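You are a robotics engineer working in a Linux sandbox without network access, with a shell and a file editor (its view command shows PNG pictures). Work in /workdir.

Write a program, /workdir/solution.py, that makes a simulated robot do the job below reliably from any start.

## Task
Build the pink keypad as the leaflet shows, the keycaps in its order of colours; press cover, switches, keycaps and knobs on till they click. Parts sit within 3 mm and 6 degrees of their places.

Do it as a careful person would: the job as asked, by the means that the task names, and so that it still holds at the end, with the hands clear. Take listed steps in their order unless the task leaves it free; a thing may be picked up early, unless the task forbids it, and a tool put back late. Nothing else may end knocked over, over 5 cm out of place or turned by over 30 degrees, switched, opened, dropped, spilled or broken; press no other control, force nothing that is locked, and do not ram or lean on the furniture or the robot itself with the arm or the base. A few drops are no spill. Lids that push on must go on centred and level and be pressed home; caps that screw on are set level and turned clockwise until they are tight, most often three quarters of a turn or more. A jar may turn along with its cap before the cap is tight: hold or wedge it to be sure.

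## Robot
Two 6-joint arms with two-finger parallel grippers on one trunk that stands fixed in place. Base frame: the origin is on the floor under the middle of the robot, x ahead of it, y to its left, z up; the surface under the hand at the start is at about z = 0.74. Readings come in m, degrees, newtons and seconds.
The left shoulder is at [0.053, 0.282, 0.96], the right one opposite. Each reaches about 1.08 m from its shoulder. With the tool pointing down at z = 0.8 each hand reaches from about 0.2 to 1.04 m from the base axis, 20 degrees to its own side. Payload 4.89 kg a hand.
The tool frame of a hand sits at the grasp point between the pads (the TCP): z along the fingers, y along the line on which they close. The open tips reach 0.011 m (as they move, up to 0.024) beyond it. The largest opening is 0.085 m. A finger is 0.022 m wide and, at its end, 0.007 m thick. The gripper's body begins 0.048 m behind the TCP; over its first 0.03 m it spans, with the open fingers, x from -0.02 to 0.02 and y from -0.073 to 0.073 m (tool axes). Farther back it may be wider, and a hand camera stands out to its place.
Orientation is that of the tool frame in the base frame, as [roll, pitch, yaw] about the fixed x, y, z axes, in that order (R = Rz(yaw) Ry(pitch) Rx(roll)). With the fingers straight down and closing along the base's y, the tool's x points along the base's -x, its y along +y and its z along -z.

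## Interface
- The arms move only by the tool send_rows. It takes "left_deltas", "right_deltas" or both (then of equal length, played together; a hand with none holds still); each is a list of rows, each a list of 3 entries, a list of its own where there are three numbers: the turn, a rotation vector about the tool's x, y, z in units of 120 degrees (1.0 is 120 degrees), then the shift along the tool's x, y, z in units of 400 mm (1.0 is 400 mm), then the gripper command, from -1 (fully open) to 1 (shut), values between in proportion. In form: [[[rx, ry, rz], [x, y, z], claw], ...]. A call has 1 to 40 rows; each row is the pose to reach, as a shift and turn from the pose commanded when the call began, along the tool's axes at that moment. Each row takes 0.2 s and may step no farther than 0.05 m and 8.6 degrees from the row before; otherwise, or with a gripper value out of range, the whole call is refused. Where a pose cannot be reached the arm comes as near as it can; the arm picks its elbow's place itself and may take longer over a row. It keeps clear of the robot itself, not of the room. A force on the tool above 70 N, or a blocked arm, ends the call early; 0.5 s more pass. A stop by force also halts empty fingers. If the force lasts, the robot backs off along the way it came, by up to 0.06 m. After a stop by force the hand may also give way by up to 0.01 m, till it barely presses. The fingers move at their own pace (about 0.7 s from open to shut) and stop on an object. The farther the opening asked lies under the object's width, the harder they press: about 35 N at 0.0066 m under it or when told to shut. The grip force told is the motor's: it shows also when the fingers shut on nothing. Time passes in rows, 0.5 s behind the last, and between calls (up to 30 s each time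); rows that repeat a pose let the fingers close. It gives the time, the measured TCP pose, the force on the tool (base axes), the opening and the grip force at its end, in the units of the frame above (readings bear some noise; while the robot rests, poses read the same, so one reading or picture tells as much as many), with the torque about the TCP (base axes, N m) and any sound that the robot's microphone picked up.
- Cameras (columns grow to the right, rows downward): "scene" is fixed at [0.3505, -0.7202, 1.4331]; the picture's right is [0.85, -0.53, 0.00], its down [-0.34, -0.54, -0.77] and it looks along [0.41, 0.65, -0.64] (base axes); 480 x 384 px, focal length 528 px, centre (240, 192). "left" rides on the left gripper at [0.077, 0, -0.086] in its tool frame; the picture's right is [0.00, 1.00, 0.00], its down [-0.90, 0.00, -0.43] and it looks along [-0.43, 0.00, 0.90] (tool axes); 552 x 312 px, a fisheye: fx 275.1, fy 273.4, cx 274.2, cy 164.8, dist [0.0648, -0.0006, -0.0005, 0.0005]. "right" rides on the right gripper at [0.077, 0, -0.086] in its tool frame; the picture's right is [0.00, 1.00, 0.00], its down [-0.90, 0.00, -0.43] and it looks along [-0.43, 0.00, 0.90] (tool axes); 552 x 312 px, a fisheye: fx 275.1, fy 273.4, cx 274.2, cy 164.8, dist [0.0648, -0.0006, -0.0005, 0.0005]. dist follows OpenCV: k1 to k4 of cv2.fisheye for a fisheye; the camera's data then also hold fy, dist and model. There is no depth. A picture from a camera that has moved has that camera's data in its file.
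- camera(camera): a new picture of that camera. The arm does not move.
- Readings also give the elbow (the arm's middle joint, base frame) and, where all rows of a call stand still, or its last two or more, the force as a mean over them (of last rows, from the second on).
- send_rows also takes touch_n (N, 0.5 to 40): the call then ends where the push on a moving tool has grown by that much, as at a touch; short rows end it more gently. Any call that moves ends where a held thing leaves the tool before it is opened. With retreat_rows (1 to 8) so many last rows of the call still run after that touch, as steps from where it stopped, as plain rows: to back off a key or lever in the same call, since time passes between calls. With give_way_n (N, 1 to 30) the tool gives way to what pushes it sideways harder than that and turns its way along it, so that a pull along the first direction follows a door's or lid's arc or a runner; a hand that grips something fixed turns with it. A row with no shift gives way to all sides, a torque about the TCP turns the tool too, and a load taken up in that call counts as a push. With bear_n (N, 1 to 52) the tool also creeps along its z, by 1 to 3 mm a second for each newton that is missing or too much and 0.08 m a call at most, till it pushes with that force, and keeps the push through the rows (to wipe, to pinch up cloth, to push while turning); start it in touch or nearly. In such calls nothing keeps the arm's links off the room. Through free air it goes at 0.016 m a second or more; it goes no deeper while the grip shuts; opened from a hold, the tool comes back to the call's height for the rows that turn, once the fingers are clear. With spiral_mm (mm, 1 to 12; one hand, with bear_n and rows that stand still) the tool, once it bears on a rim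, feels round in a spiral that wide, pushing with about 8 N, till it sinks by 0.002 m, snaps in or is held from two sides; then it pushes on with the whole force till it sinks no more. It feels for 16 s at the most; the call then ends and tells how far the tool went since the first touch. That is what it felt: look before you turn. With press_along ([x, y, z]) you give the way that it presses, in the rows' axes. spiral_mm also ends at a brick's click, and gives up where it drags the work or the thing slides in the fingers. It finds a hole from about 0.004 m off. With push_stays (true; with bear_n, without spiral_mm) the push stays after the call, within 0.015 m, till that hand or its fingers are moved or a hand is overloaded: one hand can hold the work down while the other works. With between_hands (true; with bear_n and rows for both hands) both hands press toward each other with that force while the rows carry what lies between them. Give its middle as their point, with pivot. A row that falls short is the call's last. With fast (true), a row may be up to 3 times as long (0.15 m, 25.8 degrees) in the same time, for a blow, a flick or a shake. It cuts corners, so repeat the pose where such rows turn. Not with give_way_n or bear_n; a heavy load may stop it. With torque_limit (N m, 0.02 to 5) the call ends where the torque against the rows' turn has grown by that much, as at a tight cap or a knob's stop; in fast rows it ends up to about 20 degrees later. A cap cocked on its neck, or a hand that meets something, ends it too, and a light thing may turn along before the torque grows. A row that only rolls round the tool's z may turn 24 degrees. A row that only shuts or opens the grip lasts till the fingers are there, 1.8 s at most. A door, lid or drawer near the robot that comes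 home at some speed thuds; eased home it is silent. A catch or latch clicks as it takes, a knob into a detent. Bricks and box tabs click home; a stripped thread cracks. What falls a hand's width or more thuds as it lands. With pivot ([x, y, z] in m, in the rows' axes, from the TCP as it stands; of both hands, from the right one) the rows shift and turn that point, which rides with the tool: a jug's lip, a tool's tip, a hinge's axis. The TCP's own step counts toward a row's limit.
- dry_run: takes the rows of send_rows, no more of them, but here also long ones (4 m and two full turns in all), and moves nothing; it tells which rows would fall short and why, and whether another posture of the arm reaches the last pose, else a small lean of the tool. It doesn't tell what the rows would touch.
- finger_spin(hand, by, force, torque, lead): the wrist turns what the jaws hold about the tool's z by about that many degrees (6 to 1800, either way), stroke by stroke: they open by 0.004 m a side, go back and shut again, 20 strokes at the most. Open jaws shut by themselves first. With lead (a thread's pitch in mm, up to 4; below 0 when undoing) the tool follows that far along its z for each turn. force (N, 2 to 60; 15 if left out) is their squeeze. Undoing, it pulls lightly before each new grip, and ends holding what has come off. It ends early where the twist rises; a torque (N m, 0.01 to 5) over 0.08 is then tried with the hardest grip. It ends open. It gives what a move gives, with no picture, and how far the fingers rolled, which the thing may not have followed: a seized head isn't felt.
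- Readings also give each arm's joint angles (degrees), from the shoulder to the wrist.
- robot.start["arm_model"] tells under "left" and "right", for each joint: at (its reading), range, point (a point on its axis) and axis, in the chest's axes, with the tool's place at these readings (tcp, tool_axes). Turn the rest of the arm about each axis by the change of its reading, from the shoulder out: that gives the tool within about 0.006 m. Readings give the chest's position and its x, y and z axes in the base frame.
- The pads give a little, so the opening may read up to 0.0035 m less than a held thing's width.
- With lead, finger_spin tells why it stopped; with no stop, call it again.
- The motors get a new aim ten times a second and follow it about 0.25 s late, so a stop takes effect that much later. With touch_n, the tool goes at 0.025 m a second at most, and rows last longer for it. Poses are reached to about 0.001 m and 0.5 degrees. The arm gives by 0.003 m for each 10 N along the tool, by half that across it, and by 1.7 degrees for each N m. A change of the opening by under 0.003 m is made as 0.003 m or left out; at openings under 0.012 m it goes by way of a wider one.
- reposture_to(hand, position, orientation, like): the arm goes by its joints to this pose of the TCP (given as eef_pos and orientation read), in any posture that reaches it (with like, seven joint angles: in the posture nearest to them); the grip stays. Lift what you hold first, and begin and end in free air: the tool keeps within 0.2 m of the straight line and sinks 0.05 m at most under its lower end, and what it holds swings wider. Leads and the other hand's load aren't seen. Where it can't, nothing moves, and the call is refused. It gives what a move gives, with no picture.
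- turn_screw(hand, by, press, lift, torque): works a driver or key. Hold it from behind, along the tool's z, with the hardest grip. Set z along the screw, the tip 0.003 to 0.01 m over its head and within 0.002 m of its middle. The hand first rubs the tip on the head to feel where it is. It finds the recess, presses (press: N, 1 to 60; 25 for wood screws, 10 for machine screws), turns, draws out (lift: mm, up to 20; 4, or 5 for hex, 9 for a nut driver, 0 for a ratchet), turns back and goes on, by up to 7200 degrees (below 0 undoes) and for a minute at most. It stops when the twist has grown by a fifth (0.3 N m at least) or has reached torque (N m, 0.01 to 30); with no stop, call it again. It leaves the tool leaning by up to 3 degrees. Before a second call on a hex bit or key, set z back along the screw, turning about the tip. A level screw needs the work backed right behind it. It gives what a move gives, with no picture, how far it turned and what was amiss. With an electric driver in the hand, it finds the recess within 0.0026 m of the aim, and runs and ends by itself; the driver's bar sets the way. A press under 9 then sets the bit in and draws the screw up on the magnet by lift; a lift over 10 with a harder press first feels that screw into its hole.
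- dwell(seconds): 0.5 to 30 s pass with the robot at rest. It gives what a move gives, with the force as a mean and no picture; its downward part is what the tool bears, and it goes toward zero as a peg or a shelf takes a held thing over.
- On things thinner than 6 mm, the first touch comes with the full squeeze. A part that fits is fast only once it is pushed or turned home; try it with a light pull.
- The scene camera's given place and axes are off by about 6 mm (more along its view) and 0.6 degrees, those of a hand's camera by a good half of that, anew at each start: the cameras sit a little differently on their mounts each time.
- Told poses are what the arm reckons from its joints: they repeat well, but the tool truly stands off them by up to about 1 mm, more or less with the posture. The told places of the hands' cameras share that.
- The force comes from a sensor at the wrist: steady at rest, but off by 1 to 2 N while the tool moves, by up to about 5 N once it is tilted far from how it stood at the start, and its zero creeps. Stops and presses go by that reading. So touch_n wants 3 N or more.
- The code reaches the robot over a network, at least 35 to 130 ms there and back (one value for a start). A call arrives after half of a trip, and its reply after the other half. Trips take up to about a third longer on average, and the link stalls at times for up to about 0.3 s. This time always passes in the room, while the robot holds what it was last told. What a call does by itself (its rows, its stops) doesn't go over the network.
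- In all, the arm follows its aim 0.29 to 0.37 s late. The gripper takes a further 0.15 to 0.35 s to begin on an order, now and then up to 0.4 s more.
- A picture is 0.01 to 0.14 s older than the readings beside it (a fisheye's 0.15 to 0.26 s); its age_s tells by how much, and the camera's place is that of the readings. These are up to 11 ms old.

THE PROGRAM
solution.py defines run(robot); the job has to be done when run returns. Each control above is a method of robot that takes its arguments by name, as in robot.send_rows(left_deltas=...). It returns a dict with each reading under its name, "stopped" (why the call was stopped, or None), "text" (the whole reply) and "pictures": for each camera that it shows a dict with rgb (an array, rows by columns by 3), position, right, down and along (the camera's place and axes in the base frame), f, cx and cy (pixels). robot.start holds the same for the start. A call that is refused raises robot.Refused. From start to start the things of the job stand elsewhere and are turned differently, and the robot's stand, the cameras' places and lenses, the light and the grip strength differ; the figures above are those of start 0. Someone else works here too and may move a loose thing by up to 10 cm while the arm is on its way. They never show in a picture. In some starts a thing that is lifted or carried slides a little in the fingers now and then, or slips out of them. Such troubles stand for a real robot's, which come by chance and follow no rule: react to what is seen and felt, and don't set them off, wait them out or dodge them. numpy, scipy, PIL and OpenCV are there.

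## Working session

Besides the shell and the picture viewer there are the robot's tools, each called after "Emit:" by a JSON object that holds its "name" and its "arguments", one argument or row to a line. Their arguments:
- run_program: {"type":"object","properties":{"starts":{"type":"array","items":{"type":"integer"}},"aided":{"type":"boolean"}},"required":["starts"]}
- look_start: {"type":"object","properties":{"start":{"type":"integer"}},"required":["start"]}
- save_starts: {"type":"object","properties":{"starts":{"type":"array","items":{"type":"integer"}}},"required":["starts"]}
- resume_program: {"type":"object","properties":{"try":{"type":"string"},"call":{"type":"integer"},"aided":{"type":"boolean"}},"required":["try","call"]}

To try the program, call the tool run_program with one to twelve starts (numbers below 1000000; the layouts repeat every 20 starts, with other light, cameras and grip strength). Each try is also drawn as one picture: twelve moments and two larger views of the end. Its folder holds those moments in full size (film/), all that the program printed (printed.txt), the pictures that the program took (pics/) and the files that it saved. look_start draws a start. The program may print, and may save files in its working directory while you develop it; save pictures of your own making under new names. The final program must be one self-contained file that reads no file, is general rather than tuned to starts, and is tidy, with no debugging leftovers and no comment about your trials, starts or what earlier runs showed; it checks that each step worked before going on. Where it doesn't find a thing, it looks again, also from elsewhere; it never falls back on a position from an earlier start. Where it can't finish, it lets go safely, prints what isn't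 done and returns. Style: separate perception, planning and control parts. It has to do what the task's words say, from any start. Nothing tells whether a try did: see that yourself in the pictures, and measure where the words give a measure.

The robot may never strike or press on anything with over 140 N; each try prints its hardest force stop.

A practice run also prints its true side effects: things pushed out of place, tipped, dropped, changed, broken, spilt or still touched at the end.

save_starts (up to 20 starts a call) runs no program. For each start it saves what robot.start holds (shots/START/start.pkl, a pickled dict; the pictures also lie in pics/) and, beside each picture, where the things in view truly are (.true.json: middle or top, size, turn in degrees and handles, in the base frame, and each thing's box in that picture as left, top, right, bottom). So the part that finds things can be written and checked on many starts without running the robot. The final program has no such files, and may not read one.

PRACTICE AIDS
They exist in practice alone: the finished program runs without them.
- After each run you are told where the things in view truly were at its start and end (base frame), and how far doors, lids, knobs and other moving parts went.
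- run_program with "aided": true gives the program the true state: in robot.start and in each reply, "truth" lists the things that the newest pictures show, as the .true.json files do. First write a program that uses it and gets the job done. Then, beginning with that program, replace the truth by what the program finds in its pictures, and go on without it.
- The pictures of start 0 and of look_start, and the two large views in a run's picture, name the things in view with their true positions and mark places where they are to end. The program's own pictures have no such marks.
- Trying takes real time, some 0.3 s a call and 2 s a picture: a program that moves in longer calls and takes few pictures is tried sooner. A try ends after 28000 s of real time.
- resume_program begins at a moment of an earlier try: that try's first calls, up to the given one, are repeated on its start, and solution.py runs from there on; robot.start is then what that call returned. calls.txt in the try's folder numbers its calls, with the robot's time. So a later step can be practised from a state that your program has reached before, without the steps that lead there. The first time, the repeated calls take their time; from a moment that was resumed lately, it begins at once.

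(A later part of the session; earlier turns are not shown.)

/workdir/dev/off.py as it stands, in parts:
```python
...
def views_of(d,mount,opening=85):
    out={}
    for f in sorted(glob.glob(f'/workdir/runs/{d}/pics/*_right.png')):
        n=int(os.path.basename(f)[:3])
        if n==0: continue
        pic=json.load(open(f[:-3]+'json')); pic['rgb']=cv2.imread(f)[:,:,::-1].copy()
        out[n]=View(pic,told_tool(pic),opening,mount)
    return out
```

View /workdir/runs/048_start153/film.png

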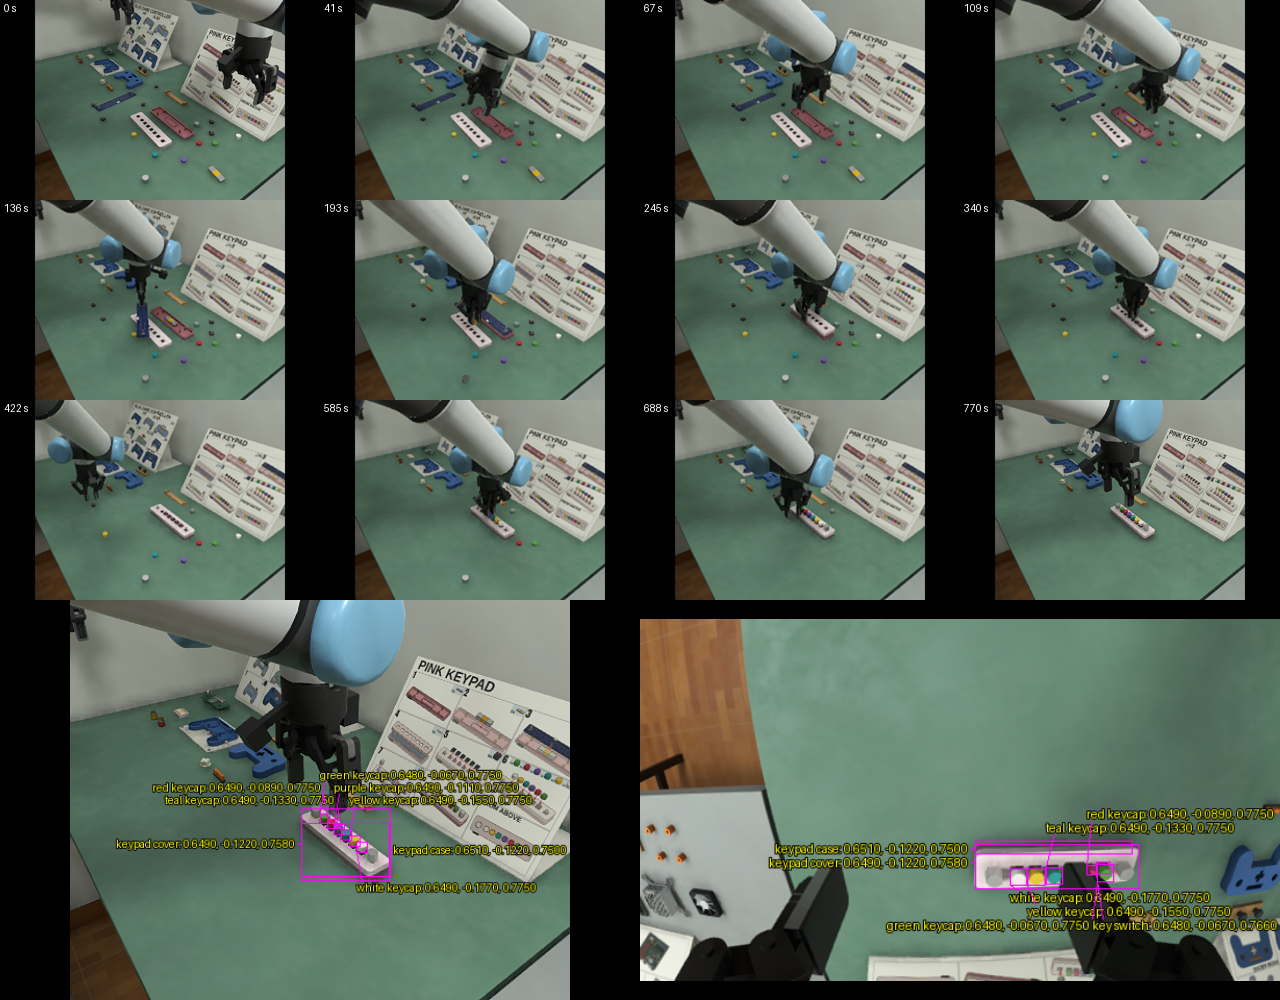

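```bash
cd /workdir && grep -n -i "left the tool\|thud\|stopped" runs/048_start158/calls.txt | cut -c1-220 | head -20; head -3 runs/048_start158/calls.txt | cut -c1-220; grep -n "slipped out of\|the arm was stopped" solution.py; sed -n 1735,1770p solution.py
```

```text
1 2.5 s send_rows
2 3.3 s send_rows
3 5.2 s send_rows
1299:            raise Mishap('it slipped out of the fingers')
1311:                raise Mishap('the arm was stopped: ' + self.reply['stopped'])
class Builder(Handler):
    def __init__(self, robot):
        super().__init__(robot)
        self.other_arm, self.steps = Arm(robot, 'left'), []

    def build(self):
        self.other_arm.move(hand_at(400, 500, 1050), rest=0)
        self.survey()
        self.calibrate()
        self.find_keypad()
        self.steps = steps_for(self.read_leaflet())
        for step in self.steps:
            self.carry_out(step)

    def carry_out(self, step):
        trouble = None
        for _ in range(TRIES):
            try:
                if not (trouble and self.dropped_over_seat(step) and self.press(step)):
                    self.attempt(step, trouble)
                self.done.append(step)
                self.handled = None
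                return
            except Mishap as mishap:
                trouble = mishap
                print(f'{(self.handled or step).part.name}: {mishap}')
        raise Stuck(f'the {step.part.name} would not go in')

    def dropped_over_seat(self, step):
        """Whether the step's part is one that clicks and may have fallen right into its place."""
        arm = self.arm
        dropped = self.handled is step and arm.load is None and arm.parted is not None
        return dropped and step.force > 0 and apart(arm.parted @ self.held, self.keypad @ step.seat) < 10

    def attempt(self, step, trouble):
        if trouble:
```

```bash
cd /workdir && sed -n 1285,1316p solution.py; ls runs/048_start158/pics | sort -n | grep png | head -70 | tr '\n' ' '
```

```text
    def look(self):
        picture = self.listen(self.robot.camera(camera=self.side))['pictures'][self.side]
        return View(picture, self.tool, self.opening, self.mount, self.load)

    def send(self, poses, **options):
        steps = [inv(self.aim) @ tool for tool in poses]
        rows = [[(rotation_vector(step) / 120).tolist(), (place(step) / 400).tolist(), self.claw] for step in steps]
        try:
            self.reply = self.listen(self.robot.send_rows(**{self.side + '_deltas': rows}, **options))
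        except self.robot.Refused as refusal:
            raise Mishap(f'a move was refused: {refusal}') from refusal
        self.aim = self.tool if self.reply['stopped'] else poses[-1]
        if self.load is not None and self.opening < 2.5:
            self.load, self.parted = None, self.tool
            raise Mishap('it slipped out of the fingers')

    def follow(self, poses, rest=3):
        """Move through free air, and rest for so many rows at the end."""
        poses = list(poses) + [poses[-1]] * rest
        while poses:
            steps = [inv(self.aim) @ tool for tool in poses[:40]]
            within = [norm(place(step)) < 395 and norm(rotation_vector(step)) < 118 for step in steps]
            count = (within + [False]).index(False)
            self.send(poses[:count])
            poses = poses[count:]
            if self.reply['stopped']:
                raise Mishap('the arm was stopped: ' + self.reply['stopped'])
        error = inv(self.aim) @ self.tool
        if norm(place(error)) > 12:
            self.aim = self.tool
            raise Mishap('the arm fell short')
        if rest:
000_left.png 000_right.png 000_scene.png 005_right.png 007_right.png 009_right.png 012_right.png 014_right.png 016_right.png 019_right.png 021_right.png 023_right.png 026_right.png 028_right.png 031_right.png 033_right.png 035_right.png 038_right.png 040_right.png 043_right.png 047_right.png 050_right.png 052_right.png 055_right.png 057_right.png 060_right.png 062_right.png 065_right.png 068_right.png 074_right.png 077_right.png 081_right.png 092_right.png 094_right.png 096_right.png 099_right.png 101_right.png 104_right.png 107_right.png 115_right.png 118_right.png 120_right.png 122_right.png 124_right.png 127_right.png 129_right.png 131_right.png 133_right.png 136_right.png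 139_right.png 146_right.png 150_right.png 160_right.png 162_right.png 164_right.png 167_right.png 169_right.png 172_right.png 179_right.png 191_right.png 201_right.png 207_right.png 211_right.png 218_right.png 220_right.png 223_right.png 225_right.png 227_right.png 229_right.png 231_right.png 
```

View /workdir/runs/048_start158/film.png

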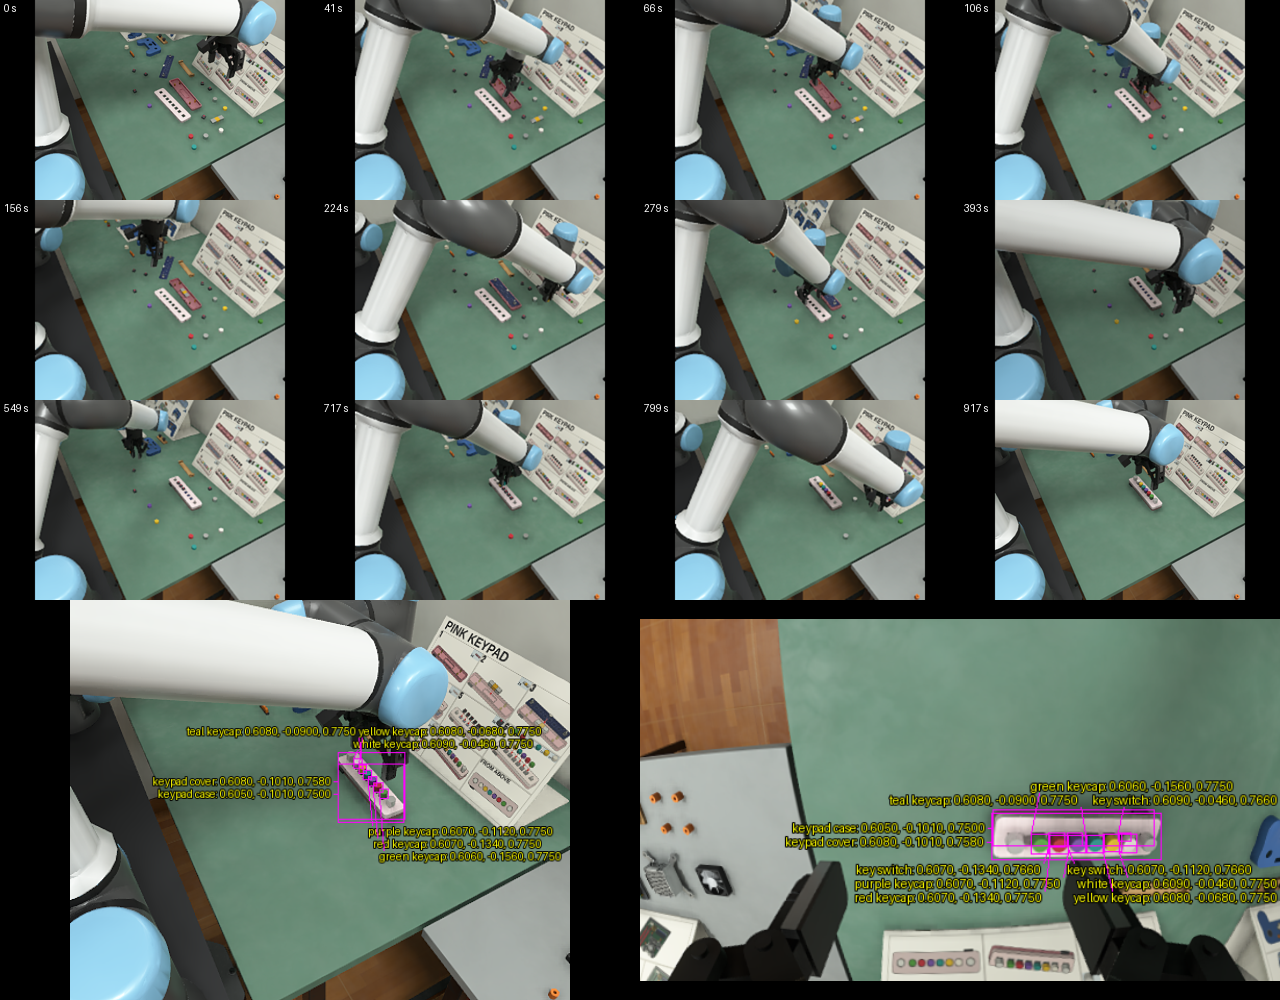

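```bash
cd /workdir && python3 - <<'E'
import cv2,glob,numpy as np
rows=[]
for s in (153,158):
    d=f'runs/048_start{s}'
    ps=sorted(glob.glob(d+'/pics/*_right.png'),key=lambda f:int(f.split('/')[-1].split('_')[0]))
    sc=cv2.imread(d+'/pics/000_scene.png')
    sc=cv2.resize(sc[40:290,260:480],None,fx=2.5,fy=2.5,interpolation=cv2.INTER_CUBIC)
    ims=[cv2.imread(p) for p in ps[-4:]]
    g=np.vstack([np.hstack(ims[:2]),np.hstack(ims[2:])])
    sc=cv2.resize(sc,(550,g.shape[0]))
    r=np.hstack([sc,g]); cv2.putText(r,str(s),(5,30),0,1,(0,255,255),2); rows.append(r)
cv2.imwrite('viz/cmp153.png',np.vstack(rows))
d='runs/048_start153'
ps=sorted(glob.glob(d+'/pics/*_right.png'),key=lambda f:int(f.split('/')[-1].split('_')[0]))[:24]
ims=[]
for p in ps:
    im=cv2.resize(cv2.imread(p),(368,208)); cv2.putText(im,p.split('/')[-1][:3],(4,20),0,.7,(0,255,255),2); ims.append(im)
cv2.imwrite('viz/cmp153b.png',np.vstack([np.hstack(ims[i:i+4]) for i in range(0,24,4)]))
E
```

```text
(no output)
```

View /workdir/viz/cmp153.png

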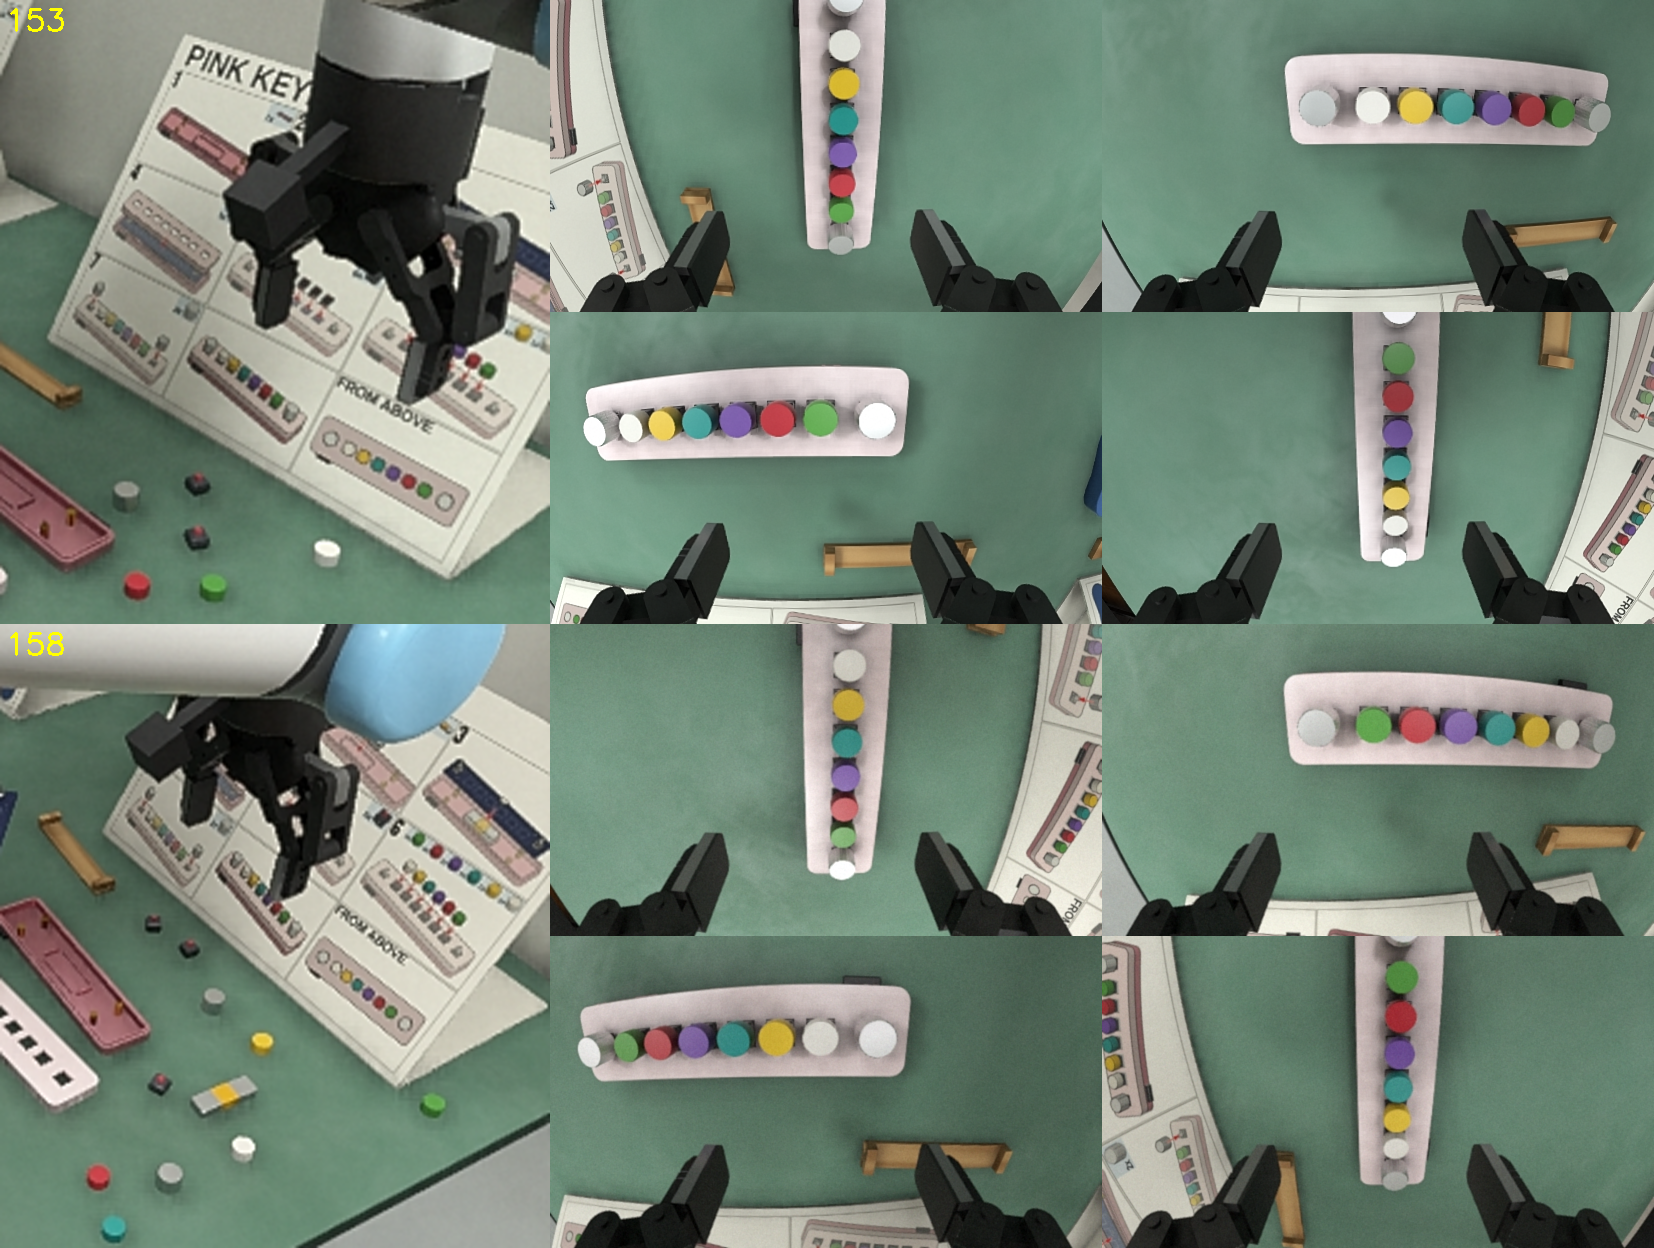

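View /workdir/viz/cmp153b.png

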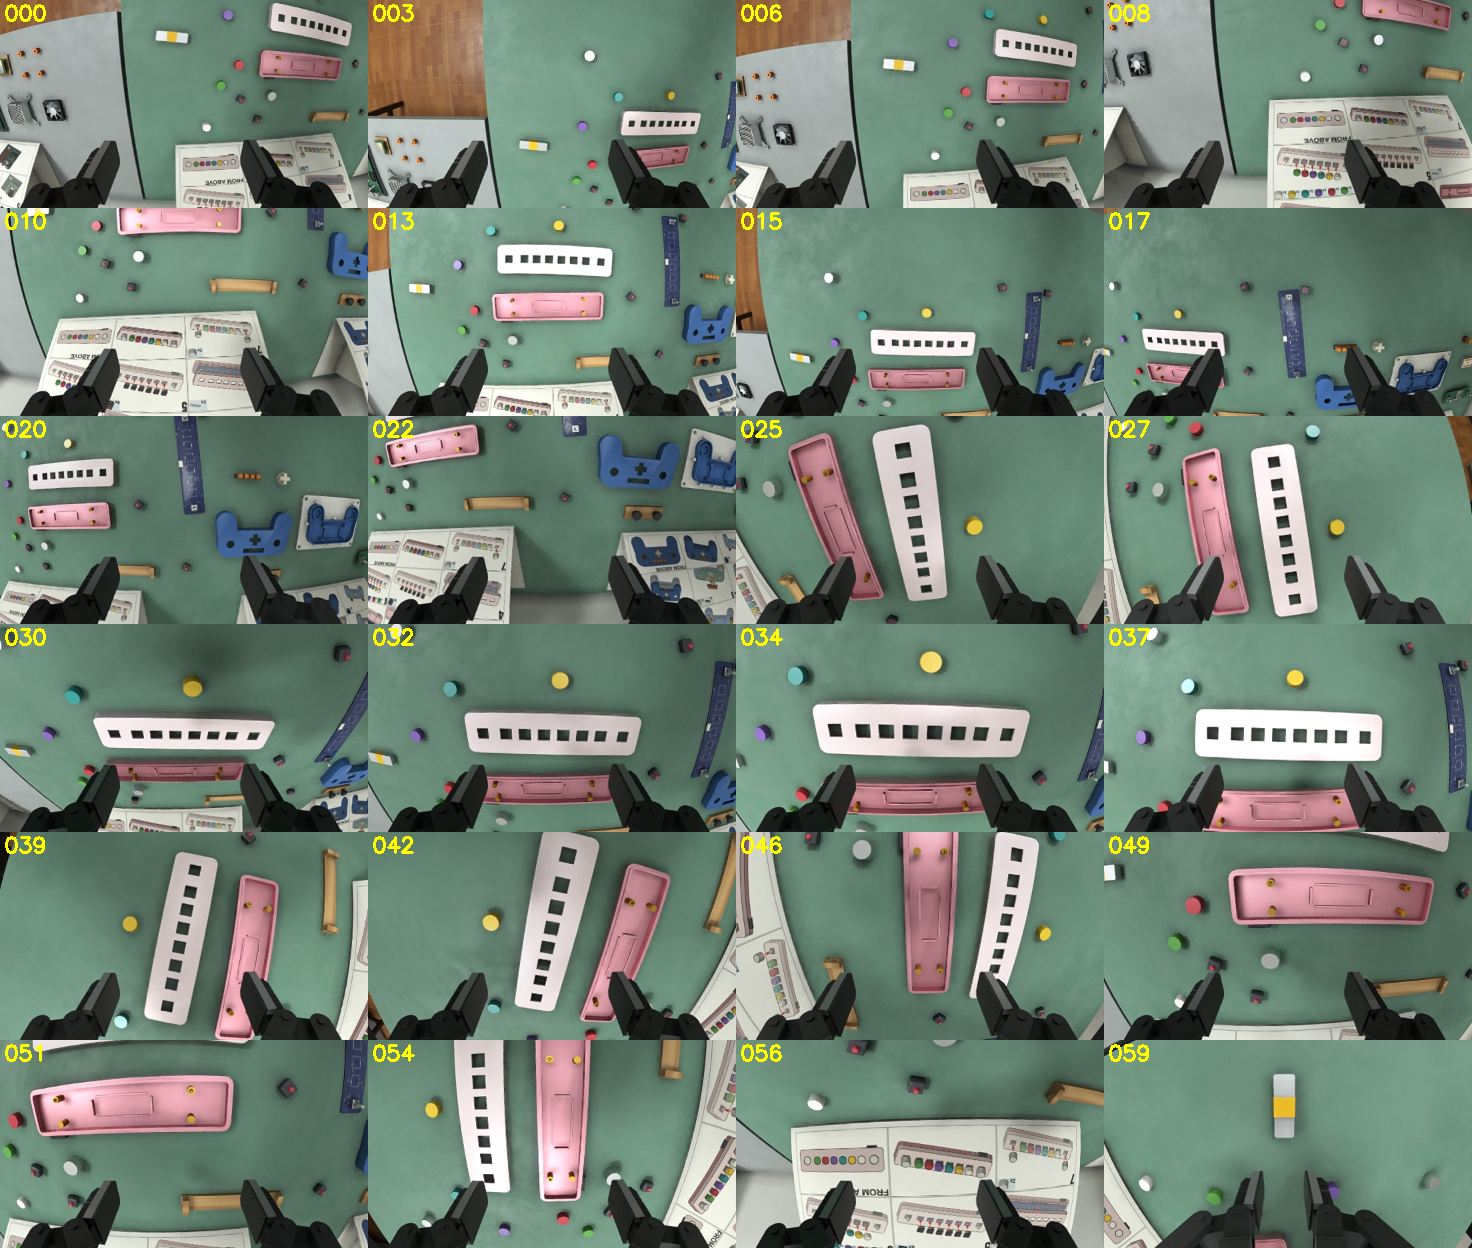

